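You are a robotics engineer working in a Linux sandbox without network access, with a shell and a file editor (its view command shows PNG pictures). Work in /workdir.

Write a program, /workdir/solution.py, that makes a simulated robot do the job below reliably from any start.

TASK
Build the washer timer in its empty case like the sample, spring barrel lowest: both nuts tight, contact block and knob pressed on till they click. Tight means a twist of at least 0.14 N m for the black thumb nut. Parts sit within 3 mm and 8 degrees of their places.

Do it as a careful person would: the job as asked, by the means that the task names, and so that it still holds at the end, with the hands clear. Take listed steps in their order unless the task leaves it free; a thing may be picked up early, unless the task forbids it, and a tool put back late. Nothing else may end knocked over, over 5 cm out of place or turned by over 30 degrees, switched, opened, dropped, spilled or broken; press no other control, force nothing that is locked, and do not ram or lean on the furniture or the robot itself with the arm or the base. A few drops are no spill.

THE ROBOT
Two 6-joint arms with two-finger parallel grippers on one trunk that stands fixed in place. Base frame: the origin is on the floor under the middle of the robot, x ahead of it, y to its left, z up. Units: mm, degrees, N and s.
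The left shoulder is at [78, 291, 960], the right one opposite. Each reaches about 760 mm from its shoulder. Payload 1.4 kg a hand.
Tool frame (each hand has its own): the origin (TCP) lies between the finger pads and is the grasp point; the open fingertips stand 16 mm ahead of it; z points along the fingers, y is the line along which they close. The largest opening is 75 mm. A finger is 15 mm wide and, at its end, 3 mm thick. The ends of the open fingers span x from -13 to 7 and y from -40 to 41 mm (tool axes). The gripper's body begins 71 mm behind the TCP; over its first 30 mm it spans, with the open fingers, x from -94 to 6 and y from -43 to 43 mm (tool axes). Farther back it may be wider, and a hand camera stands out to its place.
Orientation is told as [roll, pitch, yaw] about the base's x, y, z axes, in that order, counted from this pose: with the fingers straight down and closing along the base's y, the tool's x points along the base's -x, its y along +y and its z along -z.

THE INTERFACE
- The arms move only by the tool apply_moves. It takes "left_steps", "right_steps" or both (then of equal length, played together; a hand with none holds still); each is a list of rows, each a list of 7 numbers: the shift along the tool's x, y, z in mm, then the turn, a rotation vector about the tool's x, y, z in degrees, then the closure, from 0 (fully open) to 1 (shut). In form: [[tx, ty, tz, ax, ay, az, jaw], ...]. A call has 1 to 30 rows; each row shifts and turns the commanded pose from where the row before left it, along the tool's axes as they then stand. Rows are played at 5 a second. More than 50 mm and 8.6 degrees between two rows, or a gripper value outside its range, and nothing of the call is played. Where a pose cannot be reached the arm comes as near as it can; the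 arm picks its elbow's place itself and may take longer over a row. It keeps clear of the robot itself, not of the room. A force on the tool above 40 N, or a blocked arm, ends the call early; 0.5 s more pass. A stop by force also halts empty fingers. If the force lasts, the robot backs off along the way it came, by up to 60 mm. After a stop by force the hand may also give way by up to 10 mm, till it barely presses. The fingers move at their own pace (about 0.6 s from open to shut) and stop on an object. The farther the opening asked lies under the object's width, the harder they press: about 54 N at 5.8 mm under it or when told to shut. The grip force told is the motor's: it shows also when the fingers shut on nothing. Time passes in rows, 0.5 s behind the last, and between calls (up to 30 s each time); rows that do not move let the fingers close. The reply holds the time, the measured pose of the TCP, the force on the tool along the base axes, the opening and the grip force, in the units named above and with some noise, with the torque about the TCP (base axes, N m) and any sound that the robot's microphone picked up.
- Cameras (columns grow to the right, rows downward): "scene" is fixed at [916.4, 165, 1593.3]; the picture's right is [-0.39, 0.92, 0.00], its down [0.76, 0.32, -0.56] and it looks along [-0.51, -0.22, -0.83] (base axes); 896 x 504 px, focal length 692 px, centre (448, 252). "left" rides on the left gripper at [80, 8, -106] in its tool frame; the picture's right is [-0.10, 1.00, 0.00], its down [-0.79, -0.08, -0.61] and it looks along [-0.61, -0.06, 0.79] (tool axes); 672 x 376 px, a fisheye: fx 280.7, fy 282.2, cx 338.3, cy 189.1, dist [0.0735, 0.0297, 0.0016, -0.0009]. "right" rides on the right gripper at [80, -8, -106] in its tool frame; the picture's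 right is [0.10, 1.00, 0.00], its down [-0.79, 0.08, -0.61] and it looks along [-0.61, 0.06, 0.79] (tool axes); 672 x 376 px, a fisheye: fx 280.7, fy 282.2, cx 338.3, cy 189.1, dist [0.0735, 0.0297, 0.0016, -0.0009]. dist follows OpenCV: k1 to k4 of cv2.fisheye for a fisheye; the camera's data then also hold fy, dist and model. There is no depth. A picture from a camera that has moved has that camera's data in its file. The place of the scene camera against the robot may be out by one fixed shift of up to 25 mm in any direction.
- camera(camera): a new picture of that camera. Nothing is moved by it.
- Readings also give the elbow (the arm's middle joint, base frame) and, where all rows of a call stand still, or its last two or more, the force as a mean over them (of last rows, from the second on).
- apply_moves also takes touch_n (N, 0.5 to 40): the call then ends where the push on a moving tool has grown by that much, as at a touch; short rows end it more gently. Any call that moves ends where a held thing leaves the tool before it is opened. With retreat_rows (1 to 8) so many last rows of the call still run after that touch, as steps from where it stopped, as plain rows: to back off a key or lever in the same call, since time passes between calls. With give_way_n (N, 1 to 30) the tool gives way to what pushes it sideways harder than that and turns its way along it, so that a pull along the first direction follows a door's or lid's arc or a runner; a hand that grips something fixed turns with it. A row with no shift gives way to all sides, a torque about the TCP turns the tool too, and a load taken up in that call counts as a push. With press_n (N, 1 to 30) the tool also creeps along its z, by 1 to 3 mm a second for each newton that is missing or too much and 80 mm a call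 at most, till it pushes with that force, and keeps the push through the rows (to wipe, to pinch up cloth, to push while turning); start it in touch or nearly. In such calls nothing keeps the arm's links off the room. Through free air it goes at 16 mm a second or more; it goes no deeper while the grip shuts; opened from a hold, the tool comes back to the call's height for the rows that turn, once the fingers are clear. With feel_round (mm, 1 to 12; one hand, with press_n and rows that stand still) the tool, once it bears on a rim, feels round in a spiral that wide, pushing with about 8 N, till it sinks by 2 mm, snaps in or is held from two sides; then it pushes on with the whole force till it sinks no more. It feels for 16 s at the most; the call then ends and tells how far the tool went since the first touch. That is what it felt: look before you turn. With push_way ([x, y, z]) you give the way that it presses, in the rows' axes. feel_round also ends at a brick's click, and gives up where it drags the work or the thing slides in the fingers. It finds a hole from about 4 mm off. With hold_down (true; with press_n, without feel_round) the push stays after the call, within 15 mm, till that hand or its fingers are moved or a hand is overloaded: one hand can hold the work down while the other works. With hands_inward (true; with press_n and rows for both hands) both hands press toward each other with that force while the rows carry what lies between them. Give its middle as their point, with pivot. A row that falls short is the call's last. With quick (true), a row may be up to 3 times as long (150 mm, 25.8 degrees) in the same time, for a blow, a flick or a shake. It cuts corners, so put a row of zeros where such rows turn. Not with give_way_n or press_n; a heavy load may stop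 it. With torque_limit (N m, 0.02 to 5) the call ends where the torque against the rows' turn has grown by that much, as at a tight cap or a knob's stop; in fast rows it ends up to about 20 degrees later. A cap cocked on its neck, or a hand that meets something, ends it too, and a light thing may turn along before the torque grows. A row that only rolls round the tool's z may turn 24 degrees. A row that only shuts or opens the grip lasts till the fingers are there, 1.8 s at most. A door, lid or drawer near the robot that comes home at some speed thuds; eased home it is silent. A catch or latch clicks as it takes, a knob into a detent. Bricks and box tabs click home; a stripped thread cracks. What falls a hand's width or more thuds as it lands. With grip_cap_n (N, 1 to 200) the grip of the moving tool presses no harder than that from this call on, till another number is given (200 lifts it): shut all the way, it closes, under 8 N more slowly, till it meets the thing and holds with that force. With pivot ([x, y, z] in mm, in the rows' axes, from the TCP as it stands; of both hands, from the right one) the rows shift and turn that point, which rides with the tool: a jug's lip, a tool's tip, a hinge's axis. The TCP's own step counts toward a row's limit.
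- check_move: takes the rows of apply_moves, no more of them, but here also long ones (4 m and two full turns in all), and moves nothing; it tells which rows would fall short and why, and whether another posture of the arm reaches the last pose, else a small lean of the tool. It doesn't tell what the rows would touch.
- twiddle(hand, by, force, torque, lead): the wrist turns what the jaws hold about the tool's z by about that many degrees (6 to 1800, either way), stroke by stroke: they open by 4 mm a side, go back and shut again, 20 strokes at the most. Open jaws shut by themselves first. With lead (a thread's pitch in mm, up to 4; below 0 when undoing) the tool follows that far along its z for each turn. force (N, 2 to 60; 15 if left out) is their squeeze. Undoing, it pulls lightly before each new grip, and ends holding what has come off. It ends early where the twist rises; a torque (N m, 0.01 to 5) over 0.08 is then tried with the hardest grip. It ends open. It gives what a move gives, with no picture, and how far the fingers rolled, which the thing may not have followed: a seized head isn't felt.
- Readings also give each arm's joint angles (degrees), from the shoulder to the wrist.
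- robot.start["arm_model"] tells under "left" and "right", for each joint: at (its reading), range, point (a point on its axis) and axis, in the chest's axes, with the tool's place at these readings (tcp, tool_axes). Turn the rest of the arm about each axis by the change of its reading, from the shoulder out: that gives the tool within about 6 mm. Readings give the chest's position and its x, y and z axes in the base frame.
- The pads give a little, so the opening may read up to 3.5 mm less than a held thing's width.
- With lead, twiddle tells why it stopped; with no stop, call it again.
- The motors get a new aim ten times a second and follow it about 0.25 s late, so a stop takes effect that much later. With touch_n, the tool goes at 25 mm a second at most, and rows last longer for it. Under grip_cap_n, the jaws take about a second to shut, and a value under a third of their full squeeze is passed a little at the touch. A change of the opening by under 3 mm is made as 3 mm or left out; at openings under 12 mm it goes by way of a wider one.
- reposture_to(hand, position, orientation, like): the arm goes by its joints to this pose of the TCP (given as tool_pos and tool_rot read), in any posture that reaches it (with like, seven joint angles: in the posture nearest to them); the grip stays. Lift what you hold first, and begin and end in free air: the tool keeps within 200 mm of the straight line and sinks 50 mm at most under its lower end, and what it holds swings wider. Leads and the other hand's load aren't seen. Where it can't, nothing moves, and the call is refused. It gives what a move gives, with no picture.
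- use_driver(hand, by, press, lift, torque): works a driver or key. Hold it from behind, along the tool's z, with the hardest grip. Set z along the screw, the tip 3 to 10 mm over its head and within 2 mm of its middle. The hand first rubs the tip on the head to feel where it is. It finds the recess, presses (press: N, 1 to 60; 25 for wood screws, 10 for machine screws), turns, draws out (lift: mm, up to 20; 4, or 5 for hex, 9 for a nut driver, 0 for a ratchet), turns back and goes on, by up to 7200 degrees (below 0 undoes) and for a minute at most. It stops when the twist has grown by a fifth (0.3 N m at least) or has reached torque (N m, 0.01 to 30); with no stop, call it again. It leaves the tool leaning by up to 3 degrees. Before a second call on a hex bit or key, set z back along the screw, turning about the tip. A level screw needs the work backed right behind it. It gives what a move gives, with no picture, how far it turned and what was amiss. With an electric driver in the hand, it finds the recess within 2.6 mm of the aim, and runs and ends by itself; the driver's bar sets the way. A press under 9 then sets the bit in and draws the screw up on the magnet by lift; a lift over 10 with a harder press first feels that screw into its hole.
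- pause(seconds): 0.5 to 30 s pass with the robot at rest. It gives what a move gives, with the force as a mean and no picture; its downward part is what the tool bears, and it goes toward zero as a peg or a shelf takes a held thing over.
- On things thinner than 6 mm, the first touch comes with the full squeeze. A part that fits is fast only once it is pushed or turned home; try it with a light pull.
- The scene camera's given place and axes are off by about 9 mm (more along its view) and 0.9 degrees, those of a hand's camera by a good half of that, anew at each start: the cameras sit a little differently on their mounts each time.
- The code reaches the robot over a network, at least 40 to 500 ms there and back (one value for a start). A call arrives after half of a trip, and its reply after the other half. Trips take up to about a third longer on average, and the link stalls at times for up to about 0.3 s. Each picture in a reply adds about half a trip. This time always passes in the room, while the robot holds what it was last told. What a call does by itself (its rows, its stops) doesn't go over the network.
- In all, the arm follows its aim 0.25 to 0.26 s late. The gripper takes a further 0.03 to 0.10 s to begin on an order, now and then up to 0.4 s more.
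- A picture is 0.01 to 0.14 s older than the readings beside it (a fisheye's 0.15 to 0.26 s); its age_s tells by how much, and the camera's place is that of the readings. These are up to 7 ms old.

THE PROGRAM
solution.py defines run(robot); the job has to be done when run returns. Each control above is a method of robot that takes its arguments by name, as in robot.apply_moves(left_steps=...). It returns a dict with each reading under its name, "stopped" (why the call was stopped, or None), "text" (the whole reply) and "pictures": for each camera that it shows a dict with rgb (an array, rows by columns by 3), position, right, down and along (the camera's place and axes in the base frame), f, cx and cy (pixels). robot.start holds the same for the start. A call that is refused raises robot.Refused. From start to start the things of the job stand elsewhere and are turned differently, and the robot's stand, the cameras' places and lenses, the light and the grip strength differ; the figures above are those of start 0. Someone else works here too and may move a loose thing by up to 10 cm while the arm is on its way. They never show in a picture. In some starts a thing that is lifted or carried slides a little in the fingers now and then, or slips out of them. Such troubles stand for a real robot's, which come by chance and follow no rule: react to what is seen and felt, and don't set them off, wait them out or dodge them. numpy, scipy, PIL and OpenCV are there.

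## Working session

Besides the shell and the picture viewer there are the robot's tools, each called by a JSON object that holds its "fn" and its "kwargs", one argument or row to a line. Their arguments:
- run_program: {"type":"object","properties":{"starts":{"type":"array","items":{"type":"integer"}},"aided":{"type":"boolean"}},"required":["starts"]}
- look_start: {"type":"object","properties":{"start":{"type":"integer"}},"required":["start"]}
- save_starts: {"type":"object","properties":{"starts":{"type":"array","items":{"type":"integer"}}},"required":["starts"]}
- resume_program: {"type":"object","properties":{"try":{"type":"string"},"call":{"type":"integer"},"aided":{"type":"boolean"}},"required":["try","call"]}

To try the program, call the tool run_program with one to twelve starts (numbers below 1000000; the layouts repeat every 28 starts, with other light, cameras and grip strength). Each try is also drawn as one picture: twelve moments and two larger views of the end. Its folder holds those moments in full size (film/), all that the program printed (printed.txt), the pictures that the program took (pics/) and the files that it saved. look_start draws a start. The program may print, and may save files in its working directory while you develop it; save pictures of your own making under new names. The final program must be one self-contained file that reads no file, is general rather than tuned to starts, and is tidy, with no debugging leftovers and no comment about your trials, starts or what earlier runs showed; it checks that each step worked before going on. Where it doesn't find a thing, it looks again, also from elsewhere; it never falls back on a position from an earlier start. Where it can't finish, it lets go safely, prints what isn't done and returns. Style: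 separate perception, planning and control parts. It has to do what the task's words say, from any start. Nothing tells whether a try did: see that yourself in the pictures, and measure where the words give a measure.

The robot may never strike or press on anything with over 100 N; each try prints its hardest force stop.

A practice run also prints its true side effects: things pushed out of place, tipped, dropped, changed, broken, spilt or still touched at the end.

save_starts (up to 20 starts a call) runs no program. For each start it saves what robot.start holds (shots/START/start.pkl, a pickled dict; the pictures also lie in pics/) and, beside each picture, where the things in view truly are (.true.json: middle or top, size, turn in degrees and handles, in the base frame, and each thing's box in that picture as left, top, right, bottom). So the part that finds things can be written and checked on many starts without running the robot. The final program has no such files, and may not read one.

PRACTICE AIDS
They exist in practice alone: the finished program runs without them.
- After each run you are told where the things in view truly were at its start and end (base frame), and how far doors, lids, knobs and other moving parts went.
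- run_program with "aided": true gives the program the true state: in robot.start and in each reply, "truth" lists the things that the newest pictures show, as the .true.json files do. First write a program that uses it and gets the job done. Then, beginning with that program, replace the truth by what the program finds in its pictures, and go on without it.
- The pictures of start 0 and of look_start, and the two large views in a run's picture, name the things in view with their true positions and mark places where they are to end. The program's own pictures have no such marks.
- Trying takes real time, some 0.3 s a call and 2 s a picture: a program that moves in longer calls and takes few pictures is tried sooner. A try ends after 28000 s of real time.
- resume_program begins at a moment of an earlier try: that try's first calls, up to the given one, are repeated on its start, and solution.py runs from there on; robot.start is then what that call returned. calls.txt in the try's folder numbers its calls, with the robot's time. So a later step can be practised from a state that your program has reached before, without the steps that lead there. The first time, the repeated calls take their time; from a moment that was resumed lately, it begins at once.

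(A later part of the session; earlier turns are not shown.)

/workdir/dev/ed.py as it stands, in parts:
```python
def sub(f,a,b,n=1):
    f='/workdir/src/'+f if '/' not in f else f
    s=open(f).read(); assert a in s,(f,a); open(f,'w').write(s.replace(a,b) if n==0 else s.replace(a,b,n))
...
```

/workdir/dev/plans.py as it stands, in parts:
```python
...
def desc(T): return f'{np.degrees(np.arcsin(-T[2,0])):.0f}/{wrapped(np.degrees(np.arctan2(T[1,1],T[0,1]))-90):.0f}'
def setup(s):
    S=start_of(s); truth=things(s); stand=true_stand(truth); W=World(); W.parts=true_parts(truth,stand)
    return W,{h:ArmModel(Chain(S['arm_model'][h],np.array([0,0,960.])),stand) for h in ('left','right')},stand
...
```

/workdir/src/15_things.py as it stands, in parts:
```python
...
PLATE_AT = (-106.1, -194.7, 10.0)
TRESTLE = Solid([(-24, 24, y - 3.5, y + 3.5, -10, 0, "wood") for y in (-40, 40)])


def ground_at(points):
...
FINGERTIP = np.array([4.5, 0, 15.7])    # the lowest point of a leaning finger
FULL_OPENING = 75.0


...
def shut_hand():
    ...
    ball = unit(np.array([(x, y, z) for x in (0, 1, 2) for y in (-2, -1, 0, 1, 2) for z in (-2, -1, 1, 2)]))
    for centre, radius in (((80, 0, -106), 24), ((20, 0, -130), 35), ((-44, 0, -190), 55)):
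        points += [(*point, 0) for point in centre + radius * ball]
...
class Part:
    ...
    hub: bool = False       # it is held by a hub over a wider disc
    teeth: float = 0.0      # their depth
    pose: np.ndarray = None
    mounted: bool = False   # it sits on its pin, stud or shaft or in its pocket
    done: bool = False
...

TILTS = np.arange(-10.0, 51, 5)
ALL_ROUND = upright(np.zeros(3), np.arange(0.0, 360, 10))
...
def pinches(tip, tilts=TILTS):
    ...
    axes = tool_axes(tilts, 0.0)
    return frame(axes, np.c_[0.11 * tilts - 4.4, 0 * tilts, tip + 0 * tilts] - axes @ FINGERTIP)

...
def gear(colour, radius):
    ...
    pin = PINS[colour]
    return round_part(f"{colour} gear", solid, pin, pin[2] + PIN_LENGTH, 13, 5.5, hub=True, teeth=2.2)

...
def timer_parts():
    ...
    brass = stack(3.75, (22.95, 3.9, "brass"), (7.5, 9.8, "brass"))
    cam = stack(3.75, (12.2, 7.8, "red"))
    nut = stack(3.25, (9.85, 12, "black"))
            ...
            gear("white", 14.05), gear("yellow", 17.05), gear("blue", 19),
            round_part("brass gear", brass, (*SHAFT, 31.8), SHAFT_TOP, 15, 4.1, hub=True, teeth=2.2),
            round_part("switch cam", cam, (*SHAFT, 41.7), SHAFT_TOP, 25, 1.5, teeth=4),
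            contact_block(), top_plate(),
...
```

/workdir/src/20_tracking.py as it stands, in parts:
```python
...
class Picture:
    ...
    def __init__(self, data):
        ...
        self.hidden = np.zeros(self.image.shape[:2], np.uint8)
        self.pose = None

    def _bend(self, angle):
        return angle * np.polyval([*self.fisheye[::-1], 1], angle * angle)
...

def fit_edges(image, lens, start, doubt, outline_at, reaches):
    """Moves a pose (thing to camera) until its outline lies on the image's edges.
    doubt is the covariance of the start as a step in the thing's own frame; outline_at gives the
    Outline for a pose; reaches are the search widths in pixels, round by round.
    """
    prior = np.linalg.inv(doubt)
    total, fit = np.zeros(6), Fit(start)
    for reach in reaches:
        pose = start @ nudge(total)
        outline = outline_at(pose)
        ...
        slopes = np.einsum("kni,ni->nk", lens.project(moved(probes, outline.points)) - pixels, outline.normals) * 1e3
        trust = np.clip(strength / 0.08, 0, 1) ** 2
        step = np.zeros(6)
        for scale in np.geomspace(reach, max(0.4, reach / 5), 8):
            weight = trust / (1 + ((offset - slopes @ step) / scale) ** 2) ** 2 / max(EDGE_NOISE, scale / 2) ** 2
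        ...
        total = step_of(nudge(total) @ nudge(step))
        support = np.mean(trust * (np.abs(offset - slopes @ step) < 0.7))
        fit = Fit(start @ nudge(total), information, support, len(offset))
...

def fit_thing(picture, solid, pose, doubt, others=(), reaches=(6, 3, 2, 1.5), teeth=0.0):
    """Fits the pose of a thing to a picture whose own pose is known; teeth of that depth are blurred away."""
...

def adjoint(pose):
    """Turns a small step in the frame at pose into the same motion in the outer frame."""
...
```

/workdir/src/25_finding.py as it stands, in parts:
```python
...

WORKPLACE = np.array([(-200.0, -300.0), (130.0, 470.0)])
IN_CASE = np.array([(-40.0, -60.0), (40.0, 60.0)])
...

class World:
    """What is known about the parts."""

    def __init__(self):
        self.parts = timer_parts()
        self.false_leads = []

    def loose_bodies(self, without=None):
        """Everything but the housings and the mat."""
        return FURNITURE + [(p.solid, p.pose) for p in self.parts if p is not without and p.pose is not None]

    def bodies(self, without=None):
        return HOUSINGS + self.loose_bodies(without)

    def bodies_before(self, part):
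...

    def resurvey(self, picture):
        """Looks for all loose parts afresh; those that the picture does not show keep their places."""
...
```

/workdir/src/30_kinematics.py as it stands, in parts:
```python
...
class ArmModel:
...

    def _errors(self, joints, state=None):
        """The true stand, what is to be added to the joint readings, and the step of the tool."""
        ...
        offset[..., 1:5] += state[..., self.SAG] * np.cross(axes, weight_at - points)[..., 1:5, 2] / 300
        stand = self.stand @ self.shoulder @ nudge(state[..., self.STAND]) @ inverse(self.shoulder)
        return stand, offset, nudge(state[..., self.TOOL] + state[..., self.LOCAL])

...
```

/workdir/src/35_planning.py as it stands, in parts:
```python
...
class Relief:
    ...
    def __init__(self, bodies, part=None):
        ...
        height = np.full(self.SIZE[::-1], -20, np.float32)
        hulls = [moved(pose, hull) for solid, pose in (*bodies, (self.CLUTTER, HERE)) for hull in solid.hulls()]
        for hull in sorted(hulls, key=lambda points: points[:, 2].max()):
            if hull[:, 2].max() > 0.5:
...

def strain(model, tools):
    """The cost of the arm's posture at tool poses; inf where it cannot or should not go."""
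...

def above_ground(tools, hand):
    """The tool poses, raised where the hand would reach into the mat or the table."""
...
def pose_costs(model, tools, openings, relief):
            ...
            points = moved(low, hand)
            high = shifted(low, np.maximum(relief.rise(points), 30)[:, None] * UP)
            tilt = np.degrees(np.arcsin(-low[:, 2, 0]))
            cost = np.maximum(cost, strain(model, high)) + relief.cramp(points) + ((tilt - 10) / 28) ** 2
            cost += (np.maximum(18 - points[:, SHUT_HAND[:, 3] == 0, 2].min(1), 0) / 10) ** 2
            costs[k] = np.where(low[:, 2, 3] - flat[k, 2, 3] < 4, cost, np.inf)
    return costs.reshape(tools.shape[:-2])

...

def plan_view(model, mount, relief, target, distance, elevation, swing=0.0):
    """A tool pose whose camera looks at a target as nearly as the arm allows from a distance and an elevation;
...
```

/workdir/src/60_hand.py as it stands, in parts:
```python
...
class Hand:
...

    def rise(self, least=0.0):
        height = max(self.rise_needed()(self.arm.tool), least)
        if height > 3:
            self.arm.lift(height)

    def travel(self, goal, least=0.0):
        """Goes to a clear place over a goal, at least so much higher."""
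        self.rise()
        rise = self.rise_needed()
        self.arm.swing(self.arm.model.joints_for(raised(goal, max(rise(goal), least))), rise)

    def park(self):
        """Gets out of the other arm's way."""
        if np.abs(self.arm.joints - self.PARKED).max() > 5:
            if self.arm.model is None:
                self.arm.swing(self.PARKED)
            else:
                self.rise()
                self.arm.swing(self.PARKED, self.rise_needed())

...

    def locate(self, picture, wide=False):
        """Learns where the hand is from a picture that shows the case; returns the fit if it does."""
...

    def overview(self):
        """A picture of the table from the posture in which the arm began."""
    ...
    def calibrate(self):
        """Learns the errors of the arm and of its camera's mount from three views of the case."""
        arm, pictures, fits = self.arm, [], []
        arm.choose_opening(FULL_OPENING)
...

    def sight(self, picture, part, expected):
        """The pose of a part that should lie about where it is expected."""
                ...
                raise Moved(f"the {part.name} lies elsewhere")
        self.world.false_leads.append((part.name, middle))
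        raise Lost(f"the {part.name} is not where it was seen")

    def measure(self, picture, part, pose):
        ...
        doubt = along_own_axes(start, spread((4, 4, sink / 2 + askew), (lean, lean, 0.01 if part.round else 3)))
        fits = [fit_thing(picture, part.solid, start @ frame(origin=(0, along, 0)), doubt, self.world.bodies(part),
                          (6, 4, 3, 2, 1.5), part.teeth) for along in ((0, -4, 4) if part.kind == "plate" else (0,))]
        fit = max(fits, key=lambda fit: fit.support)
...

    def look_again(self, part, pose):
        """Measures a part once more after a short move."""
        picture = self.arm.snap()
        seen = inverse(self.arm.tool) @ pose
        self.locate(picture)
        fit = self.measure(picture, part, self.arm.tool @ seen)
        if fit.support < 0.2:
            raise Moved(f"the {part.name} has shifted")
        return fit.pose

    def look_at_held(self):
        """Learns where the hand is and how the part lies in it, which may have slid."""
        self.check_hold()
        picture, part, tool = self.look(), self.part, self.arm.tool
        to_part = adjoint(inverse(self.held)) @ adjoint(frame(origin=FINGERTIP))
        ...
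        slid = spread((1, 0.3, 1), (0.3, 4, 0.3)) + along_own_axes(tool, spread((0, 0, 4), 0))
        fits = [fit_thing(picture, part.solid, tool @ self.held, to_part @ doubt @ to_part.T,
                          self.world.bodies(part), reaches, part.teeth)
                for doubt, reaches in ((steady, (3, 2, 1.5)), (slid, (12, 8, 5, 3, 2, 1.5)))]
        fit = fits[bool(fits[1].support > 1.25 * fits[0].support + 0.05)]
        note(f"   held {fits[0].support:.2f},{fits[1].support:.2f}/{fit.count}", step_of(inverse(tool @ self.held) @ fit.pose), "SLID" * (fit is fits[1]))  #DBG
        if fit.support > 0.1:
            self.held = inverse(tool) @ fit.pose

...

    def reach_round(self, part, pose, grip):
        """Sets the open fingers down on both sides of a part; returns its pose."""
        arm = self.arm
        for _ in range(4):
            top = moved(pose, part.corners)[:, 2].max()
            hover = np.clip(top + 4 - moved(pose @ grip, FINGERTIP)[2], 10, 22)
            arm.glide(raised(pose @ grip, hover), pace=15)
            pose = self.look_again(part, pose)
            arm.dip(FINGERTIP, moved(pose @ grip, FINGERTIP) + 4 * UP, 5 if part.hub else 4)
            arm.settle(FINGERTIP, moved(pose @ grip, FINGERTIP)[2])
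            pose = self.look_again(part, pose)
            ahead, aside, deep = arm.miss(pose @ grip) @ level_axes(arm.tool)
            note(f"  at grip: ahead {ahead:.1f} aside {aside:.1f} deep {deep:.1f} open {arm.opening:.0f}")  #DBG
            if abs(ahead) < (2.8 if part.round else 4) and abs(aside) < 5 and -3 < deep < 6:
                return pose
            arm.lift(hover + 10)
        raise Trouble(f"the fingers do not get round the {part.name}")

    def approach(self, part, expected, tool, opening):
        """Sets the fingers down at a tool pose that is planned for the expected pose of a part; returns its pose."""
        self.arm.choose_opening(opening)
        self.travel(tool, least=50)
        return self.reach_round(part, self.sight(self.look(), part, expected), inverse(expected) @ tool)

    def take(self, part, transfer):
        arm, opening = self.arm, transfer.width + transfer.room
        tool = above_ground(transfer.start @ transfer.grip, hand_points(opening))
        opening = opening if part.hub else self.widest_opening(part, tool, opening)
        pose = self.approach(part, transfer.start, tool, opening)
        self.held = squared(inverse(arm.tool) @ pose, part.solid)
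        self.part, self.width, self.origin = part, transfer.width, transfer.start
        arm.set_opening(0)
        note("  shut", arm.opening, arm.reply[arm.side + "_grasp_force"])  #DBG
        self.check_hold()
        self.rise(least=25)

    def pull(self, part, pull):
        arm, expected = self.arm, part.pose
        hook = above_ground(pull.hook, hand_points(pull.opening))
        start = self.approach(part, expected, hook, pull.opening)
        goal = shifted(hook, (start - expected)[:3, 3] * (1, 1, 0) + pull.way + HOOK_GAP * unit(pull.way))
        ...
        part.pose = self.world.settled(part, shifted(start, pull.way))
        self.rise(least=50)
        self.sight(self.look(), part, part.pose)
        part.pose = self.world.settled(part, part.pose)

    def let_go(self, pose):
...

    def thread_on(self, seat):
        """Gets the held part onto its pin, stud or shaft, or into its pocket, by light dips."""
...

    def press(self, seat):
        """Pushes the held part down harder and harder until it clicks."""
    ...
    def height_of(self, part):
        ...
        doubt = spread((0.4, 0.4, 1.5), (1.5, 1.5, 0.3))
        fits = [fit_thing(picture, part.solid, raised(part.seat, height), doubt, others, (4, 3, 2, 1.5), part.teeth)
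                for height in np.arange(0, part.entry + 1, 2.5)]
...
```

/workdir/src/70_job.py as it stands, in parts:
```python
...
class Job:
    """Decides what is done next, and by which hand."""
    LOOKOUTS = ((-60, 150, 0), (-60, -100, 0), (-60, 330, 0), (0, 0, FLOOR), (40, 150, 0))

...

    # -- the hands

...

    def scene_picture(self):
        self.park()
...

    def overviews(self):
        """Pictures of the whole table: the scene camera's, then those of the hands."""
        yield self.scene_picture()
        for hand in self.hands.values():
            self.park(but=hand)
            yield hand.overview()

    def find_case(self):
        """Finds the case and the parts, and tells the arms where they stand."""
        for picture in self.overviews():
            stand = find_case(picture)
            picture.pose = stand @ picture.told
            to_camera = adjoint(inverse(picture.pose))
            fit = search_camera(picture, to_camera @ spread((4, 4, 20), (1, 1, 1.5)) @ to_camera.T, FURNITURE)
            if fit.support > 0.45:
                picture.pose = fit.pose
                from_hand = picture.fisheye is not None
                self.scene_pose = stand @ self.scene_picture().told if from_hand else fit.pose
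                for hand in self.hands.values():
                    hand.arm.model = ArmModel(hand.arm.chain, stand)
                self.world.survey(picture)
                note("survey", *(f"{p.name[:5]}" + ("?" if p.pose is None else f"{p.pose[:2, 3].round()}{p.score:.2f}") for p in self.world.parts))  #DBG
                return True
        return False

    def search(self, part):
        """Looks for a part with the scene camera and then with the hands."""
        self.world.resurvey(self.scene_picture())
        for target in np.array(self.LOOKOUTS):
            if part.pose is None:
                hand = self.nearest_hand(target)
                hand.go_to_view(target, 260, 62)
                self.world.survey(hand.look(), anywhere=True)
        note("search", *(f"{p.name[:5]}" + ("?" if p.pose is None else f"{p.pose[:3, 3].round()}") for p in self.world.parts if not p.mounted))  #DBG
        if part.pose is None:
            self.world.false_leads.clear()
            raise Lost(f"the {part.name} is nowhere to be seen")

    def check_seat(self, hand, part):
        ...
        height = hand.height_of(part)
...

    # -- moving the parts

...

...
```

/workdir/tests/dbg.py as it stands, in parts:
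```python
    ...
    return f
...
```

```bash
cd /workdir; cp -r src bak/src_e; cat dev/ed.py; cd dev; python3 - <<'E'
from ed import *
import os; os.chdir('/workdir')
T='15_things'; 
sub(T,'''TRESTLE = Solid([(-24, 24, y - 3.5, y + 3.5, -10, 0, "wood") for y in (-40, 40)])
''','''TRESTLE = Solid([(-24, 24, y - 3.5, y + 3.5, -10, 0, "wood") for y in (-40, 40)])
TRUNK = Solid([(-60, 180, -445, 445, 800, 850, "unknown")])     # in the robot's base frame; it may overhang the mat
''')
sub(T,'''FULL_OPENING = 75.0
''','''CAMERA_AT = np.array([80.0, 0, -106])
FULL_OPENING = 75.0
''')
sub(T,'''(((80, 0, -106), 24),''','''((CAMERA_AT, 24),''')
sub(T,'''TILTS = np.arange(-10.0, 51, 5)''','''TILTS = np.arange(-40.0, 51, 5)''')
sub(T,'''    return frame(axes, np.c_[0.11 * tilts - 4.4, 0 * tilts, tip + 0 * tilts] - axes @ FINGERTIP)''',
'''    lower = np.maximum(((FINGERTIP[::2] - PAD_RIM[:6]) @ axes[:, 2, ::2].T).max(0), 0)
    return frame(axes, np.c_[0.11 * tilts - 4.4, 0 * tilts, tip + lower] - axes @ FINGERTIP)''')
E
grep -n "def sub" -A8 ed.py
```

```text
def sub(f,a,b,n=1):
    f='/workdir/src/'+f if '/' not in f else f
    s=open(f).read(); assert a in s,(f,a); open(f,'w').write(s.replace(a,b) if n==0 else s.replace(a,b,n))
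def span(f,a,b,new):
    """replace from marker a up to (not including) marker b"""
    f='/workdir/src/'+f if '/' not in f else f
    s=open(f).read(); i=s.index(a); j=s.index(b,i) if b else len(s); open(f,'w').write(s[:i]+new+s[j:])
1:def sub(f,a,b,n=1):
2-    f='/workdir/src/'+f if '/' not in f else f
3-    s=open(f).read(); assert a in s,(f,a); open(f,'w').write(s.replace(a,b) if n==0 else s.replace(a,b,n))
4-def span(f,a,b,new):
5-    """replace from marker a up to (not including) marker b"""
6-    f='/workdir/src/'+f if '/' not in f else f
7-    s=open(f).read(); i=s.index(a); j=s.index(b,i) if b else len(s); open(f,'w').write(s[:i]+new+s[j:])Traceback (most recent call last):
  File "<stdin>", line 4, in <module>
  File "/workdir/dev/ed.py", line 3, in sub
    s=open(f).read(); assert a in s,(f,a); open(f,'w').write(s.replace(a,b) if n==0 else s.replace(a,b,n))
      ~~~~^^^
FileNotFoundError: [Errno 2] No such file or directory: '/workdir/src/15_things'
```

```bash
cd /workdir/dev; python3 - <<'E'
from ed import *
T='15_things.py'
sub(T,'''TRESTLE = Solid([(-24, 24, y - 3.5, y + 3.5, -10, 0, "wood") for y in (-40, 40)])
''','''TRESTLE = Solid([(-24, 24, y - 3.5, y + 3.5, -10, 0, "wood") for y in (-40, 40)])
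TRUNK = Solid([(-60, 180, -445, 445, 800, 850, "unknown")])     # in the robot's base frame; it may overhang the mat
''')
sub(T,'''FULL_OPENING = 75.0
''','''CAMERA_AT = np.array([80.0, 0, -106])
FULL_OPENING = 75.0
''')
sub(T,'''(((80, 0, -106), 24),''','''((CAMERA_AT, 24),''')
sub(T,'''TILTS = np.arange(-10.0, 51, 5)''','''TILTS = np.arange(-40.0, 51, 5)''')
sub(T,'''    return frame(axes, np.c_[0.11 * tilts - 4.4, 0 * tilts, tip + 0 * tilts] - axes @ FINGERTIP)''',
'''    lower = np.maximum(((FINGERTIP[::2] - PAD_RIM[:6]) @ axes[:, 2, ::2].T).max(0), 0)
    return frame(axes, np.c_[0.11 * tilts - 4.4, 0 * tilts, tip + lower] - axes @ FINGERTIP)''')
sub(T,'''    teeth: float = 0.0      # their depth
''','''    teeth: float = 0.0      # their depth
    lobes: float = 0.0      # how far they stand out from the mean rim
''')
sub(T,"25, 1.5, teeth=4)","25, 1.5, lobes=1)")
K='20_tracking.py'
sub(K,"def fit_edges(image, lens, start, doubt, outline_at, reaches):","def fit_edges(image, lens, start, doubt, outline_at, reaches, clear=0.08, slack=0.0):")
sub(K,'''    Outline for a pose; reaches are the search widths in pixels, round by round.
''','''    Outline for a pose; reaches are the search widths in pixels, round by round. clear is the strength
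    of a clear edge; slack tells by how many pixels the true outline may differ from the model's.
''')
sub(K,"    for reach in reaches:\n        pose = start @ nudge(total)","    for reach in np.add(reaches, 1.5 * slack):\n        pose = start @ nudge(total)")
sub(K,"np.clip(strength / 0.08, 0, 1)","np.clip(strength / clear, 0, 1)")
sub(K,"np.geomspace(reach, max(0.4, reach / 5), 8)","np.geomspace(reach, max(0.4, reach / 5, 1.5 * slack), 8)")
sub(K,"(np.abs(offset - slopes @ step) < 0.7))","(np.abs(offset - slopes @ step) < 0.7 + slack))")
span(K,"def fit_thing(","def adjoint(",'''def fit_part(picture, part, pose, doubt, others=(), reaches=(6, 3, 2, 1.5)):
    """Fits the pose of a part to a picture whose own pose is known; its teeth are blurred away."""
    def outline_at(to_camera):
        return outline_of(picture, [part.solid], picture.pose @ to_camera, others, tops_only=part.kind != "block")

    start = inverse(picture.pose) @ pose
    scale = picture.focal[0] / length(start[:3, 3])
    blur = 0.35 * part.teeth * scale
    image = cv2.GaussianBlur(picture.linear, (0, 0), blur) if blur > 0.5 else picture.linear
    fit = fit_edges(image, picture, start, doubt, outline_at, reaches, 0.08 / np.hypot(1, blur), part.lobes * scale)
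    fit.pose = picture.pose @ fit.pose
    return fit


''')
E
cat > c8.py <<'E'
exec(open('/workdir/dev/tr.py').read().split("if __name__")[0])
import itertools
P=timer_parts(); k=int(sys.argv[1]); data=[]
for run in ['018_start0','018_start19','021_start4','021_start5','021_start9','021_start14','021_start20','021_start21']:
    L=load(run); S=case_truth(L,int(run.split('start')[1]))
    for n,s in L['shots'].items():
        name,kw,r,ps=L['log'][s['at']]
        if 'scene' in ps: continue
        ts=[t for t in r.get('truth',[]) if P[k].name in t['name']]
        if not ts or ts[0].get('tilt',0)>5: continue
        c=moved(S,ts[0]['centre']); q=upright(c-UP*P[k].solid.middle[2])
        if length(c-s['pose'][:3,3])>190: continue
        pic=picture_of(list(ps.values())[0]); pic.pose=s['pose']; pic.hide_hand(s['mount'],s['opening'])
        if not pic.shows(pic.pixels(c),15): continue
        others=HOUSINGS+FURNITURE+[(p.solid,x) for j,(p,x) in enumerate(zip(P,s['parts'])) if x is not None and j!=k]
        held=s['index']==k
        if held: q=s['pose']@inverse(s['mount'])@s['held']
        if sum(d[0]==run and d[5]==held for d in data)<4: data.append((run,n,pic,q,others,held))
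print(len(data))
def test(part):
    E=[];Sp=[];F=[];rng=np.random.default_rng(0)
    for run,n,pic,q,others,held in data:
        d=spread((4,4,0.3),(.5,.5,.01)); fs=[]
        for j in range(3):
            fs.append(fit_part(pic,part,shifted(q,np.r_[rng.normal(size=2)*2,0]),d,others,(6,4,3,2,1.5)))
        lv=level_axes(pic.pose@inverse(frame(np.array([[0,1,0],[-.79,0,-.61],[-.61,0,.79]]))))
        view=unit((q[:3,3]-pic.pose[:3,3])*(1,1,0)); lv=np.array([view,np.cross(UP,view),UP]).T
        e=np.array([(f.pose[:3,3]-q[:3,3])@lv for f in fs]); E.append(np.r_[e.mean(0)[:2],e.std(0)[:2]]); Sp.append([np.mean([f.support for f in fs]),held])
        F.append(fit_part(pic,part,shifted(q,view*-13+lv[:,1]*30),d,others,(6,4,3,2,1.5)).support)
    E=np.array(E); Sp=np.array(Sp); h=Sp[:,1]>0
    return f'bias {E[~h,:2].mean(0)} sd {E[~h,:2].std(0)} rep {E[:,2:].mean(0)} support {np.percentile(Sp[~h,0],(5,25,50))} held {np.percentile(Sp[h,0],(5,25,50))} false {np.percentile(F,(50,90))}'
if k==5:
  for R,teeth,lobes in [(12.2,4,0),(12.2,0,1),(11.8,0,1),(11.8,0,0.7),(11.8,1.5,0.7),(11.5,1.5,0.7),(11.8,1.5,1.2)]:
    p=timer_parts()[5]; p.solid=stack(3.75,(R,7.8,'red')); p.teeth=teeth; p.lobes=lobes; print(R,teeth,lobes,test(p),flush=True)
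else:
  for lobes in (0,.3):
    p=P[k]; p.lobes=lobes; print(p.name,lobes,test(p))
E
python3 c8.py 5; for k in 1 3 4 8; do python3 c8.py $k; done
```

```text
41
12.2 4 0 bias [-0.5  -0.13] sd [0.98 1.04] rep [0.16 0.3 ] support [0.   0.41 0.53] held [0.35 0.42 0.53] false [0.07 0.14]
12.2 0 1 bias [-0.4  -0.22] sd [0.99 1.09] rep [0.3  0.38] support [0.   0.89 0.99] held [0.68 0.78 0.81] false [0.19 0.3 ]
11.8 0 1 bias [-0.55 -0.21] sd [0.98 1.09] rep [0.28 0.39] support [0.   0.84 0.94] held [0.67 0.74 0.8 ] false [0.18 0.27]
11.8 0 0.7 bias [-0.52 -0.19] sd [0.97 1.11] rep [0.28 0.38] support [0.   0.78 0.86] held [0.67 0.74 0.8 ] false [0.16 0.26]
11.8 1.5 0.7 bias [-0.56 -0.2 ] sd [0.94 1.11] rep [0.23 0.38] support [0.   0.8  0.87] held [0.64 0.74 0.79] false [0.17 0.26]
11.5 1.5 0.7 bias [-0.7  -0.18] sd [0.95 1.11] rep [0.22 0.38] support [0.   0.74 0.8 ] held [0.64 0.73 0.77] false [0.14 0.25]
11.8 1.5 1.2 bias [-0.54 -0.12] sd [0.99 1.02] rep [0.27 0.28] support [0.   0.95 0.99] held [0.66 0.73 0.8 ] false [0.19 0.32]
51
white gear 0 bias [-0.04  0.21] sd [0.93 0.87] rep [0.34 0.37] support [0.42 0.59 0.68] held [0.41 0.47 0.57] false [0.1  0.16]
white gear 0.3 bias [-0.05  0.22] sd [0.9  0.82] rep [0.26 0.31] support [0.63 0.73 0.83] held [0.51 0.62 0.68] false [0.14 0.24]
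47
blue gear 0 bias [-0.36 -0.16] sd [0.79 1.  ] rep [0.13 0.23] support [0.56 0.79 0.85] held [0.33 0.41 0.52] false [0.04 0.14]
blue gear 0.3 bias [-0.37 -0.16] sd [0.81 1.  ] rep [0.11 0.17] support [0.66 0.89 0.94] held [0.43 0.54 0.62] false [0.05 0.21]
48
brass gear 0 bias [0.14 0.4 ] sd [1.24 1.06] rep [0.09 0.04] support [0.64 0.77 0.85] held [0.59 0.68 0.7 ] false [0.08 0.17]
brass gear 0.3 bias [0.24 0.4 ] sd [1.28 1.06] rep [0.09 0.04] support [0.72 0.88 0.93] held [0.73 0.8  0.82] false [0.12 0.22]
28
thumb nut 0 bias [-0.12 -0.09] sd [0.81 0.96] rep [0.36 0.31] support [0.32 0.62 0.8 ] held [0.41 0.75 0.83] false [0.02 0.16]
thumb nut 0.3 bias [-0.33 -0.11] sd [0.61 0.98] rep [0.29 0.34] support [0.34 0.77 0.95] held [0.55 0.78 0.92] false [0.03 0.2 ]
```

```bash
cd /workdir/dev; python3 - <<'E'
from ed import *
T='15_things.py'
sub(T,"    lobes: float = 0.0      # how far they stand out from the mean rim\n","    ripple: float = 0.0     # how far lobes, ribs or blurred teeth stand off the round rim\n")
sub(T,"25, 1.5, lobes=1)","25, 1.5, ripple=0.8)")
sub(T,"(12.2, 7.8, \"red\")","(12, 7.8, \"red\")")
sub(T,"13, 5.5, hub=True, teeth=2.2)","13, 5.5, hub=True, teeth=2.2, ripple=0.3)")
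sub(T,"15, 4.1, hub=True, teeth=2.2)","15, 4.1, hub=True, teeth=2.2, ripple=0.2)")
sub('20_tracking.py',"part.lobes","part.ripple")

K='30_kinematics.py'
sub(K,'''    def _errors(self, joints, state=None):''','''    def base(self, state=None):
        """The pose of the robot's base in the case frame."""
        step = nudge((self.state if state is None else state)[..., self.STAND])
        return self.stand @ self.shoulder @ step @ inverse(self.shoulder)

    def _errors(self, joints, state=None):''')
sub(K,'''        stand = self.stand @ self.shoulder @ nudge(state[..., self.STAND]) @ inverse(self.shoulder)
        return stand, offset, nudge''','''        return self.base(state), offset, nudge''')

P='35_planning.py'
sub(P,'''        hulls = [moved(pose, hull) for solid, pose in (*bodies, (self.CLUTTER, HERE)) for hull in solid.hulls()]
''','''        hulls = [moved(pose, hull) for solid, pose in (*bodies, (self.CLUTTER, HERE)) if solid is not TRUNK
                 for hull in solid.hulls()]
''')
span(P,"def strain(model, tools):","def above_ground(",'''TRUNK_ROOM = 10.0


def trunk_gap(points):
    """How near a set of points in the base frame comes to the trunk."""
    return length(points - np.clip(points, *TRUNK.boxes[0].T)).min(-1)


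def overhang(points):
    """How far a set of points in the base frame has to go forward before it can rise past the trunk."""
    front, side, top = TRUNK.boxes[0, :, 1] + TRUNK_ROOM
    under = (np.abs(points[..., 1]) < side) & (points[..., 2] < top)
    return np.maximum((front + TRUNK_ROOM - points[..., 0]) * under, 0).max(-1)


def way_out(model, points):
    """The shift that takes a set of points from under the trunk."""
    return overhang(moved(inverse(model.base()), points))[..., None] * model.base()[:3, 0]


def trunk_costs(model, tools, hand):
    """What the trunk adds to the cost of bringing the hand down to each tool pose."""
    tools = inverse(model.base()) @ tools
    costs, near = np.zeros(len(tools)), np.flatnonzero(tools[:, 0, 3] < 400)
    points = moved(tools[near], hand[near])
    out = overhang(points)[:, None, None]
    gap = np.min([trunk_gap(points + out * (share, 0, 0) + height * UP)
                  for share, height in ((0, 0), (0, 20), (0.5, 35))], 0)
    hidden = trunk_gap(moved(raised(tools[near], 15), np.linspace(CAMERA_AT, FINGERTIP, 12)))
    costs[near] = np.where(gap < TRUNK_ROOM, np.inf, (np.maximum(25 - gap, 0) / 10) ** 2)
    costs[near] += out[:, 0, 0] / 30 + np.maximum(12 - hidden, 0) / 6
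    return costs


def strain(model, tools):
    """The cost of the arm's posture at tool poses; inf where it cannot or should not go."""
    joints = model.joints_for(tools, rounds=2)
    elbow = joints[..., ELBOW] + min(model.state[model.OFFSET][ELBOW], 0)
    spare = np.minimum(joints - model.chain.limits[:, 0], model.chain.limits[:, 1] - joints).min(-1)
    outriggers = moved(inverse(model.base()) @ tools, [CAMERA_AT, (-44, 0, -166), (-94, 0, -90)])
    off_arms = (outriggers[..., 0] > 150).all(-1)
    cost = (np.maximum(48 - elbow, 0) / 10) ** 2 + (np.maximum(15 - spare, 0) / 8) ** 2
    cost += ((joints[..., 4] - 90) / 50) ** 2
    return np.where((elbow > 28) & (elbow < 150) & (spare > 5) & off_arms, cost, np.inf)


''')
sub(P,'''            high = shifted(low, np.maximum(relief.rise(points), 30)[:, None] * UP)
''','''            high = shifted(low, np.maximum(relief.rise(points), 30)[:, None] * UP + way_out(model, points))
''')
sub(P,'''            cost += (np.maximum(18 - points[:, SHUT_HAND[:, 3] == 0, 2].min(1), 0) / 10) ** 2
''','''            cost += (np.maximum(18 - points[:, SHUT_HAND[:, 3] == 0, 2].min(1), 0) / 10) ** 2
            cost += trunk_costs(model, low, hand)
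''')
span(P,"def plan_view(",None,'''def plan_view(model, mount, bodies, target, distance, elevation, swing=0.0):
    """A tool pose whose camera looks at a target as nearly as the arm allows from a distance and an elevation;
    swing turns the line of sight away from that from the shoulder."""
    bearing = np.degrees(np.arctan2(*(target - model.shoulder_at)[1::-1])) + swing
    changes = np.stack(np.meshgrid(np.arange(-40, 301, 20), np.arange(-30, 31, 5), np.arange(-60, 61, 10)), -1)
    farther, steeper, aside = changes.reshape(-1, 3).T
    axes = tool_axes(np.degrees(np.arcsin(mount[2, 2])) - elevation - steeper, bearing + aside)
    eyes = target - (distance + farther)[:, None] * (axes @ mount[:3, 2])
    tools = frame(axes, eyes - axes @ mount[:3, 3])
    to_base, relief, hand = inverse(model.base()), Relief(bodies), hand_points(FULL_OPENING)
    costs = strain(model, tools) + (farther / 50) ** 2 + (steeper / 10) ** 2 + (aside / 20) ** 2
    costs += (np.maximum(TRUNK.boxes[0, 0, 1] + 40 - moved(to_base, eyes)[:, 0], 0) / 12) ** 2
    usable = (k for k in np.argsort(costs)[:np.isfinite(costs).sum()]
              if not relief.rise(moved(raised(tools[k], -25), hand)) and trunk_gap(moved(to_base @ tools[k], hand)) > 25)
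    for k in usable:
        if cast(bodies, eyes[k], unit(target - eyes[k])[None])[0][0] > length(target - eyes[k]) - 35:
            return tools[k]
    return None
''')
E
sed -i 's/def setup(s):/def setup(s):/' plans.py
python3 - <<'E'
import sys; sys.path.insert(0,'/workdir/dev')
import os; os.chdir('/workdir/dev')
from plans import *
print(moved(pinches(0),np.c_[PAD_RIM[:,0],0*PAD_RIM[:,0],PAD_RIM[:,1]])[...,2].min(1))
E
(python3 b2.py 7 11 21 25 26 > /tmp/o1 &  python3 b2.py 8 16 18 23 4 14 > /tmp/o2; wait); cat /tmp/o1 /tmp/o2
```

```text
[0.   0.   0.   0.   0.   0.   0.   0.07 0.1  0.13 0.15 0.17 0.2  0.22 0.24 0.25 0.27 0.28 0.29]
7 OK 9s
11 OK 10s
21
    OK
    12s
    ('early', 'thumb nut', array([ 10., -94.]), ('right', 12.0, '20/-98', '20/30', array([ 20., 260.]), np.float64(8.4)))
25 OK 5s
26 OK 10s
8 OK 10s
16 OK 6s
18 OK 8s
23 OK 7s
4
    OK
    9s
    ('early', 'thumb nut', array([-13., -99.]), ('right', 4.5, '50/0', '50/5', array([-90., 130.]), np.float64(21.9)))
14
    OK
    6s
    ('early', 'thumb nut', array([ 72., -74.]), ('PULL', 'left', '43/-95', 16, array([ 12., 137.,   0.]), np.float64(16.1)))
```

```bash
cd /workdir/dev; python3 - <<'E'
from ed import *
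F='25_finding.py'
sub(F,'''WORKPLACE = np.array([(-200.0, -300.0), (130.0, 470.0)])''','''def share_seen(picture, part, pose, others):
    """How much of a part at a pose a picture would show."""
    points = moved(pose, part.corners)
    sight = points - picture.pose[:3, 3]
    free = cast(others, picture.pose[:3, 3], unit(sight))[0] > length(sight) - 8
    return np.mean(free & picture.shows(picture.pixels(points)))


def clarity(picture, part, pose, others):
    """The weight of a picture as a witness for a part at a pose."""
    sight = picture.pose[:3, 3] - pose[:3, 3]
    return share_seen(picture, part, pose, others) ** 3 * (unit(sight)[2] * picture.focal[0] / length(sight)) ** 2


def sight_part_in_all(pictures, part, stances, area, others):
    """(score, pose) of a part's likeliest places, each rated by all pictures that show that place."""
    sightings = [sight_part(picture, part, stances, area, others) for picture in pictures]
    rated = []
    for own, found in enumerate(sightings):
        for _, pose in found:
            middle = moved(pose, part.solid.middle)
            votes = np.array([max(score * (length(moved(other, part.solid.middle) - middle) < 9) for score, other in seen)
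                              for seen in sightings])
            weights = np.array([clarity(picture, part, pose, others) for picture in pictures])
            if (votes * weights).argmax() == own:
                rated.append((votes @ weights / (weights.sum() + 0.05), pose))
    return rated


WORKPLACE = np.array([(-200.0, -300.0), (130.0, 470.0)])''')
span(F,"class World:","    def bodies(self, without",'''class World:
    """What is known about the parts."""

    def __init__(self):
        self.parts = timer_parts()
        self.base = None        # the robot's
        self.false_leads = []

    def loose_bodies(self, without=None):
        """Everything but the housings and the mat."""
        parts = [(p.solid, p.pose) for p in self.parts if p is not without and p.pose is not None]
        return [*FURNITURE, (TRUNK, self.base), *parts]

''')
span(F,"    def resurvey(self, picture):",None,'''    def survey(self, pictures):
        """Looks for all loose parts afresh; those that the pictures do not show keep their places."""
        before = {part: part.pose for part in self.parts if not part.mounted}
        for part in before:
            part.pose = None
        self._assign(pictures, anywhere=False)
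        for part in self.missing():
            part.pose = before[part]
        self._assign(pictures, anywhere=True)

    def _assign(self, pictures, anywhere):
        """Gives the parts whose place is not known the best sightings that no other part has a better claim to."""
        sightings = [(score, pose, part) for part in self.missing() for stances, area in hiding_places(part, anywhere)
                     for score, pose in sight_part_in_all(pictures, part, stances, area, self.bodies())]
        for score, pose, part in sorted(sightings, key=lambda sighting: -sighting[0]):
            middle = moved(pose, part.solid.middle)
            claimed = any(length(moved(other.pose, other.solid.middle) - middle) < 19
                          for other in self.parts if other.pose is not None)
            refuted = any(name == part.name and length(place - middle) < 12 for name, place in self.false_leads)
            unlikely = part.kind == "plate" and length(pose[:2, 3] - PLATE_AT[:2]) > 45
            if score > LEAST_SCORE * (1 + unlikely / 2) and part.pose is None and not claimed and not refuted:
                part.pose = self.settled(part, pose)
                part.score = score  #DBG


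''')

H='60_hand.py'
span(H,"    def rise(self, least=0.0):","    def park(self):",'''    def rise(self, least=0.0):
        arm = self.arm
        height = max(self.rise_needed()(arm.tool), least)
        out = way_out(arm.model, moved(arm.tool, self.outline()))
        if length(out) > 3:
            goal = shifted(raised(arm.tool, height), out)
            arm.lift(min(height, 15))
            arm.glide(goal)
        elif height > 3:
            arm.lift(height)

    def travel(self, goal, least=0.0):
        """Goes to a clear place over a goal, at least so much higher."""
        self.rise()
        rise = self.rise_needed()
        clear = shifted(goal, way_out(self.arm.model, moved(goal, self.outline())))
        self.arm.swing(self.arm.model.joints_for(raised(clear, max(rise(goal), rise(clear), least))), rise)

''')
span(H,"    def locate(self, picture, wide=False):","    def overview(self):",'''    def fit_view(self, picture, wide):
        """Fits a picture's pose to the case; also tells how surprising the result is."""
        arm, others = self.arm, self.world.loose_bodies()
        arm.pose_picture(picture)
        doubt = arm.camera_doubt(picture.joints)
        fit = Fit(picture.pose) if wide else fit_camera(picture, doubt, others, (8, 5, 3, 2, 1.5))
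        if wide or fit.count > 200 and fit.support < 0.4:
            fit = search_camera(picture, doubt * (1 if wide else 4), others)
        step = step_of(inverse(picture.pose) @ fit.pose)
        return fit, step @ np.linalg.solve(doubt + np.linalg.inv(fit.information + 1e-6 * np.eye(6)), step)

    def look(self, wide=False):
        """Takes a picture and learns from it where the hand is, if it shows the case clearly."""
        arm = self.arm
        if self.part is not None:
            self.part.pose = arm.tool @ self.held
        for _ in range(2):
            picture = arm.snap()
            fit, surprise = self.fit_view(picture, wide)
            if surprise < 60:
                break
            note(f"     cam surprised {fit.support:.2f}/{fit.count} s{surprise:.0f}")  #DBG
        before = arm.miss(HERE)  #DBG
        found = fit.support * fit.count
        if fit.support > (0.4 if fit.count > 80 else 0.7) and found > 25 and (surprise < 60 or found > 300):
            arm.learn(picture, fit, jolt=max(surprise - 15, 0) / 50)
            picture.fit = fit
        note(f"     cam {'rejected ' * (picture.fit is None)}{fit.support:.2f}/{fit.count} s{surprise:.0f}", before - arm.miss(HERE))  #DBG
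        return picture

    def go_to_view(self, target, distance, elevation, swing=0.0):
        view = plan_view(self.arm.model, self.arm.mount, self.world.bodies(), target, distance, elevation, swing)
        if view is None:
            raise Trouble(f"the {self.arm.side} hand finds no place to look from")
        self.travel(view)

''')
span(H,"        arm, pictures, fits = self.arm, [], []","    def sight(self",'''        arm, pictures = self.arm, []
        arm.choose_opening(FULL_OPENING)
        for view in ((300, 50, 0), (260, 44, -35), (230, 36, 35)):
            self.go_to_view(np.array([0, -20, FLOOR]), *view)
            pictures.append(self.look(wide=True))
        mount = fit_mount(pictures, arm.told_mount)
        note("mount", step_of(inverse(arm.told_mount) @ mount.pose), mount.support)  #DBG
        pictures = [picture for picture in pictures if picture.fit is not None]
        if not pictures or mount.support < 0.25:
            raise Trouble(f"the {arm.side} camera does not show the case and the fingers")
        arm.mount, arm.model = mount.pose, ArmModel(arm.chain, arm.model.stand)
        for picture in pictures:
            arm.learn(picture, picture.fit)
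        self.world.base, self.calibrated = arm.model.base(), True

''')
sub(H,'''        fits = [fit_thing(picture, part.solid, start @ frame(origin=(0, along, 0)), doubt, self.world.bodies(part),
                          (6, 4, 3, 2, 1.5), part.teeth) for along in ((0, -4, 4) if part.kind == "plate" else (0,))]''',
'''        fits = [fit_part(picture, part, start @ frame(origin=(0, along, 0)), doubt, self.world.bodies(part),
                         (6, 4, 3, 2, 1.5)) for along in ((0, -4, 4) if part.kind == "plate" else (0,))]''')
span(H,"    def look_again(self, part, pose):","    def look_at_held",'''    def look_again(self, part, pose):
        """Measures a part once more after a short move, unless it is hidden."""
        seen = inverse(self.arm.tool) @ pose
        picture = self.look()
        share = share_seen(picture, part, pose, self.world.bodies(part))
        fit = self.measure(picture, part, self.arm.tool @ seen)
        if share < 0.4 or share < 0.8 and fit.support < 0.4:
            note(f"   hidden {share:.2f}")  #DBG
            return pose
        if fit.support < 0.25:
            raise Moved(f"the {part.name} has shifted")
        return fit.pose

''')
sub(H,'''        fits = [fit_thing(picture, part.solid, tool @ self.held, to_part @ doubt @ to_part.T,
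                          self.world.bodies(part), reaches, part.teeth)
''','''        fits = [fit_part(picture, part, tool @ self.held, to_part @ doubt @ to_part.T, self.world.bodies(part), reaches)
''')
sub(H,"        if fit.support > 0.1:\n            self.held","        if fit.support > 0.2:\n            self.held")
sub(H,"fit_thing(picture, part.solid, raised(part.seat, height), doubt, others, (4, 3, 2, 1.5), part.teeth)","fit_part(picture, part, raised(part.seat, height), doubt, others, (4, 3, 2, 1.5))")
span(H,"    def reach_round(self","    def pull(self",'''    def reach_round(self, part, pose, grip):
        """Sets the open fingers down on both sides of a part; returns its pose."""
        arm, lead = self.arm, np.zeros(3)
        for _ in range(4):
            top = moved(pose, part.corners)[:, 2].max()
            hover = np.clip(top + 4 - moved(pose @ grip, FINGERTIP)[2], 10, 22)
            arm.glide(raised(pose @ grip, hover), pace=15)
            pose = self.look_again(part, pose)
            arm.dip(FINGERTIP, moved(pose @ grip, FINGERTIP) + lead + 4 * UP, 5 if part.hub else 4)
            arm.settle(FINGERTIP, moved(pose @ grip, FINGERTIP)[2])
            pose = self.look_again(part, pose)
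            ahead, aside, deep = arm.miss(pose @ grip) @ level_axes(arm.tool)
            note(f"  at grip: ahead {ahead:.1f} aside {aside:.1f} deep {deep:.1f} open {arm.opening:.0f}")  #DBG
            if abs(ahead) < (2.8 if part.round else 4) and abs(aside) < 5 and -3 < deep < 6:
                return pose
            lead += 0.6 * level_axes(arm.tool) @ np.clip((ahead, aside, 0), -5, 5)
            arm.lift(hover + 6)
        raise Trouble(f"the fingers do not get round the {part.name}")

    def inspect(self, part):
        """The pose of a part, seen from a good place close by."""
        self.go_to_view(moved(part.pose, part.solid.middle), 160, 62)
        return self.sight(self.look(), part, part.pose)

    def approach(self, part, expected, tool, opening):
        """Sets the fingers down at a tool pose that is planned for the expected pose of a part; returns its pose."""
        self.arm.choose_opening(opening)
        self.travel(tool, least=50)
        picture = self.look()
        if share_seen(picture, part, expected, self.world.bodies(part)) > 0.85:
            pose = self.sight(picture, part, expected)
        else:
            pose = self.inspect(part)
            self.travel(tool, least=50)
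            self.look()
        grip, relief = inverse(expected) @ tool, Relief(self.world.bodies(part), part)
        if length((pose - expected)[:2, 3]) > 4 and np.isinf(relief.cramp(moved(pose @ grip, hand_points(opening)))):
            part.pose = self.world.settled(part, pose)
            raise Moved(f"the {part.name} lies too near to other things for this grip")
        return self.reach_round(part, pose, grip)

    def take(self, part, transfer):
        arm, opening = self.arm, transfer.width + transfer.room
        tool = above_ground(transfer.start @ transfer.grip, hand_points(opening))
        opening = opening if part.hub else self.widest_opening(part, tool, opening)
        pose = self.approach(part, transfer.start, tool, opening)
        self.held = squared(inverse(arm.tool) @ pose, part.solid)
        self.part, self.width, self.origin = part, transfer.width, transfer.start
        for force in (10, 200):     # a hard first touch can flip a small part
            arm.set_opening(0, grip_cap_n=force)
        note("  shut", arm.opening, arm.reply[arm.side + "_grasp_force"])  #DBG
        self.check_hold()
        self.rise(least=25)

''')
sub(H,'''        self.rise(least=50)
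        self.sight(self.look(), part, part.pose)
        part.pose = self.world.settled(part, part.pose)
''','''        self.rise(least=50)
        part.pose = self.world.settled(part, self.inspect(part))
''')
span(H,"    def thread_on(self, seat):","    def press(self",'''    def sinks_in(self, seat):
        """Tells whether the held part, dipped at its entry, goes on down."""
        arm, height = self.arm, self.height_over(seat)
        for _ in range(3):
            if arm.clicked or height < self.part.entry - 2.5:
                break
            arm.deepen(3)
            before, height = height, self.height_over(seat)
            if height > before - 0.7:
                break
        self.check_hold()
        return arm.clicked or height < self.part.entry - 2.5

    def thread_on(self, seat):
        """Gets the held part onto its pin, stud or shaft, or into its pocket, by light dips."""
        arm, part, lead = self.arm, self.part, np.zeros(3)
        for peck in self.PECKS:
            arm.glide(raised(seat, part.entry + 4.5) @ inverse(self.held), pace=9)
            self.look_at_held()
            note("  hover", step_of(inverse(raised(seat, part.entry)) @ arm.tool @ self.held))  #DBG
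            target = seat[:3, 3] + level_axes(arm.tool) @ (*peck, part.entry + 1)
            arm.dip(self.held[:3, 3], target + lead, 8, may_roll=part.round)
            lead += 0.4 * np.clip(target - (arm.tool @ self.held)[:3, 3], -3, 3) * (1, 1, 0)
            went_in = self.sinks_in(seat)
            note("  peck", step_of(inverse(raised(seat, part.entry)) @ arm.tool @ self.held), lead)  #DBG
            if went_in:
                return
            arm.lift(14)
        raise Trouble(f"the {part.name} does not go on")

''')
sub('20_tracking.py','''        self.pose = None

    def _bend''','''        self.pose = None        # in the case frame
        self.fit = None         # of that pose, if the picture shows the case

    def _bend''')

J='70_job.py'
span(J,"    LOOKOUTS =","    # -- the hands",'''    LOOKOUTS = np.array([(-60, 330, 0), (-60, 190, 0), (-90, 50, 0), (40, 0, 0), (-90, -110, 0)])

    def __init__(self, robot):
        self.robot, self.world = robot, World()
        self.hands = {side: Hand(robot, side, self.world) for side in ("left", "right")}

''')
span(J,"    def scene_picture(self):","    # -- moving the parts",'''    def overviews(self):
        """Pictures of the whole table: the scene camera's, then those of the hands."""
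        self.park()
        yield Picture(self.robot.camera(camera="scene")["pictures"]["scene"])
        for hand in self.hands.values():
            self.park(but=hand)
            yield hand.overview()

    def find_case(self):
        """Finds the case and tells the arms where they stand."""
        for picture in self.overviews():
            base = find_case(picture)
            picture.pose = base @ picture.told
            to_camera = adjoint(inverse(picture.pose))
            fit = search_camera(picture, to_camera @ spread((4, 4, 20), (1, 1, 1.5)) @ to_camera.T, FURNITURE)
            if fit.support > 0.45:
                self.world.base = base
                for hand in self.hands.values():
                    hand.arm.model = ArmModel(hand.arm.chain, base)
                return True
        return False

    def survey(self, distance, swing):
        """Looks the whole workplace over with the hands' cameras."""
        pictures = []
        for target in self.LOOKOUTS:
            hand = self.nearest_hand(target)
            hand.arm.choose_opening(FULL_OPENING)
            hand.go_to_view(target, distance, 65, swing)
            pictures.append(hand.look())
        self.world.survey(pictures)
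        note("survey", *(f"{p.name[:5]}" + ("?" if p.pose is None else f"{p.pose[:3, 3].round()}{p.score:.2f}") for p in self.world.parts if not p.mounted))  #DBG

    def search(self, part):
        """Looks for a part, from other places if need be."""
        for distance, swing in ((230, 0), (200, 35), (280, -35)):
            self.survey(distance, swing)
            if part.pose is not None:
                return
        self.world.false_leads.clear()
        raise Lost(f"the {part.name} is nowhere to be seen")

    def check_seat(self, hand, part):
        """Looks if a part sits where it belongs; one that does not gets the pose in which it is seen."""
        most = 7 if part.fastening == "thread" else 2.2
        height = hand.height_of(part)
        if height is None or height > most:
            hand.go_to_view(part.seat[:3, 3], 160, 45)
            height = hand.height_of(part)
        part.pose = None if height is None else raised(part.seat, max(height, 0))
        part.mounted = height is not None and height < most and (part.fastening != "click" or hand.arm.clicked)

''')
sub(J,'''                self.world.false_leads.append((part.name, moved(part.pose, part.solid.middle)))
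                part.pose = None
                raise Trouble''','''                self.nearest_hand(part.pose[:3, 3]).inspect(part)
                raise Trouble''')
sub(J,"if self.scene_pose is None and not","if self.world.base is None and not")
sub(H,'''        self.world.false_leads.append((part.name, middle))
        raise Lost''','''        self.world.false_leads.append((part.name, middle))
        part.pose = None
        raise Lost''')
# debug hook
sub('/workdir/tests/dbg.py','''_locate=Hand.locate
def _loc(self,picture,wide=False):
    f=_locate(self,picture,wide)
''','''_look=Hand.look
def _loc(self,wide=False):
    f=picture=_look(self,wide)
''')
sub('/workdir/tests/dbg.py',"Hand.locate=_loc","Hand.look=_loc")
sub('/workdir/tests/dbg.py',"at=len(REC.log)-1)","at=len(REC.log)-1,base=self.world.base)")
sub('/workdir/tests/dbg.py',"q.pose,q.done=p.pose,p.done","q.pose,q.done,q.mounted,q.score=p.pose,p.done,p.mounted,0")
sub(J,"            if part.done or ONLY and","            if ONLY == ['survey']: return self.survey(230, 0)  #DBG\n            if part.done or ONLY and")
E
sed -i 's/W=World(); W.parts=true_parts(truth,stand)/W=World(); W.base=stand; W.parts=true_parts(truth,stand)/' plans.py
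cat > v1.py <<'E'
from plans import *
for s in range(28):
    W,models,stand=setup(s); S=start_of(s); o=[]
    for t in Job.LOOKOUTS:
        side=min(models,key=lambda h:length(models[h].shoulder_at-t)); m=models[side]
        mount=inverse(read_pose(S,side))@Picture(S['pictures'][side]).told
        v=plan_view(m,mount,W.bodies(),t,230,65)
        if v is None: o.append('NONE'); continue
        eye=(v@mount)[:3,3]; d=eye-t
        o.append(f"{side[0]} {length(d):.0f}/{np.degrees(np.arcsin(unit(d)[2])):.0f} x{moved(inverse(stand),eye)[0]:.0f}")
    print(s,*o,sep=' | ')
E
python3 v1.py
```

```text
0 | l 230/65 x235 | l 230/65 x340 | r 230/55 x381 | r 290/40 x429 | r 270/50 x438
1 | l 210/70 x219 | l 230/65 x303 | r 230/60 x368 | l 290/45 x409 | r 230/50 x431
2 | l 230/75 x217 | l 230/65 x285 | l 230/60 x356 | l 270/50 x418 | l 270/45 x411
3 | l 230/75 x216 | l 230/65 x284 | l 230/60 x356 | l 270/50 x417 | r 270/45 x411
4 | l 230/65 x216 | l 230/65 x323 | l 250/60 x386 | l 270/45 x439 | r 290/45 x427
5 | l 230/65 x255 | l 230/65 x361 | l 230/50 x403 | l 270/40 x462 | r 270/40 x453
6 | l 230/65 x224 | l 230/65 x331 | l 250/55 x380 | l 290/45 x435 | r 250/45 x442
7 | l 210/80 x210 | l 230/65 x266 | l 230/60 x339 | l 290/50 x387 | r 250/55 x406
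8 | l 230/65 x272 | r 230/65 x262 | r 210/65 x219 | r 270/65 x319 | r 230/70 x225
9 | l 230/75 x219 | l 230/65 x291 | l 230/60 x363 | l 270/50 x412 | r 270/50 x414
10 | l 210/65 x217 | l 230/65 x313 | r 230/60 x359 | r 270/45 x418 | r 250/55 x430
11 | l 290/84 x207 | l 230/65 x241 | r 230/65 x319 | l 290/55 x378 | r 230/60 x394
12 | l 210/65 x217 | l 230/65 x313 | r 230/60 x359 | r 270/45 x419 | r 250/55 x430
13 | l 210/70 x215 | l 230/65 x293 | l 230/60 x366 | l 270/50 x415 | r 270/50 x417
14 | l 230/65 x216 | l 230/65 x323 | l 250/60 x386 | l 270/45 x429 | r 290/45 x427
15 | l 230/65 x339 | l 230/65 x354 | r 230/65 x334 | r 290/55 x388 | r 230/65 x313
16 | l 290/84 x207 | l 230/65 x240 | r 230/65 x319 | l 290/55 x377 | r 230/60 x394
17 | l 230/65 x339 | l 230/65 x354 | r 230/65 x334 | r 290/55 x388 | r 230/65 x313
18 | l 290/84 x208 | l 230/65 x241 | r 230/65 x318 | l 290/55 x378 | r 230/60 x394
19 | l 230/65 x339 | l 230/65 x354 | r 230/65 x333 | r 290/55 x388 | r 230/65 x313
20 | l 230/65 x248 | r 230/60 x332 | r 230/60 x388 | r 290/45 x434 | r 250/50 x445
21 | r 230/65 x227 | r 230/70 x217 | r 230/80 x211 | r 270/65 x269 | r 230/75 x216
22 | l 210/70 x215 | l 230/65 x293 | l 230/60 x366 | l 270/50 x415 | r 270/50 x417
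23 | l 230/65 x272 | r 230/65 x263 | r 210/65 x220 | r 270/65 x319 | r 230/70 x225
24 | l 230/65 x272 | r 230/65 x262 | r 210/65 x220 | r 270/65 x319 | r 230/70 x225
25 | l 210/80 x210 | l 230/65 x266 | l 230/60 x339 | l 290/50 x387 | r 250/55 x406
26 | r 230/65 x228 | r 230/70 x218 | r 230/80 x213 | r 270/65 x271 | r 230/75 x210
27 | l 210/70 x219 | l 230/65 x303 | r 230/60 x368 | l 290/45 x408 | r 230/50 x431
```

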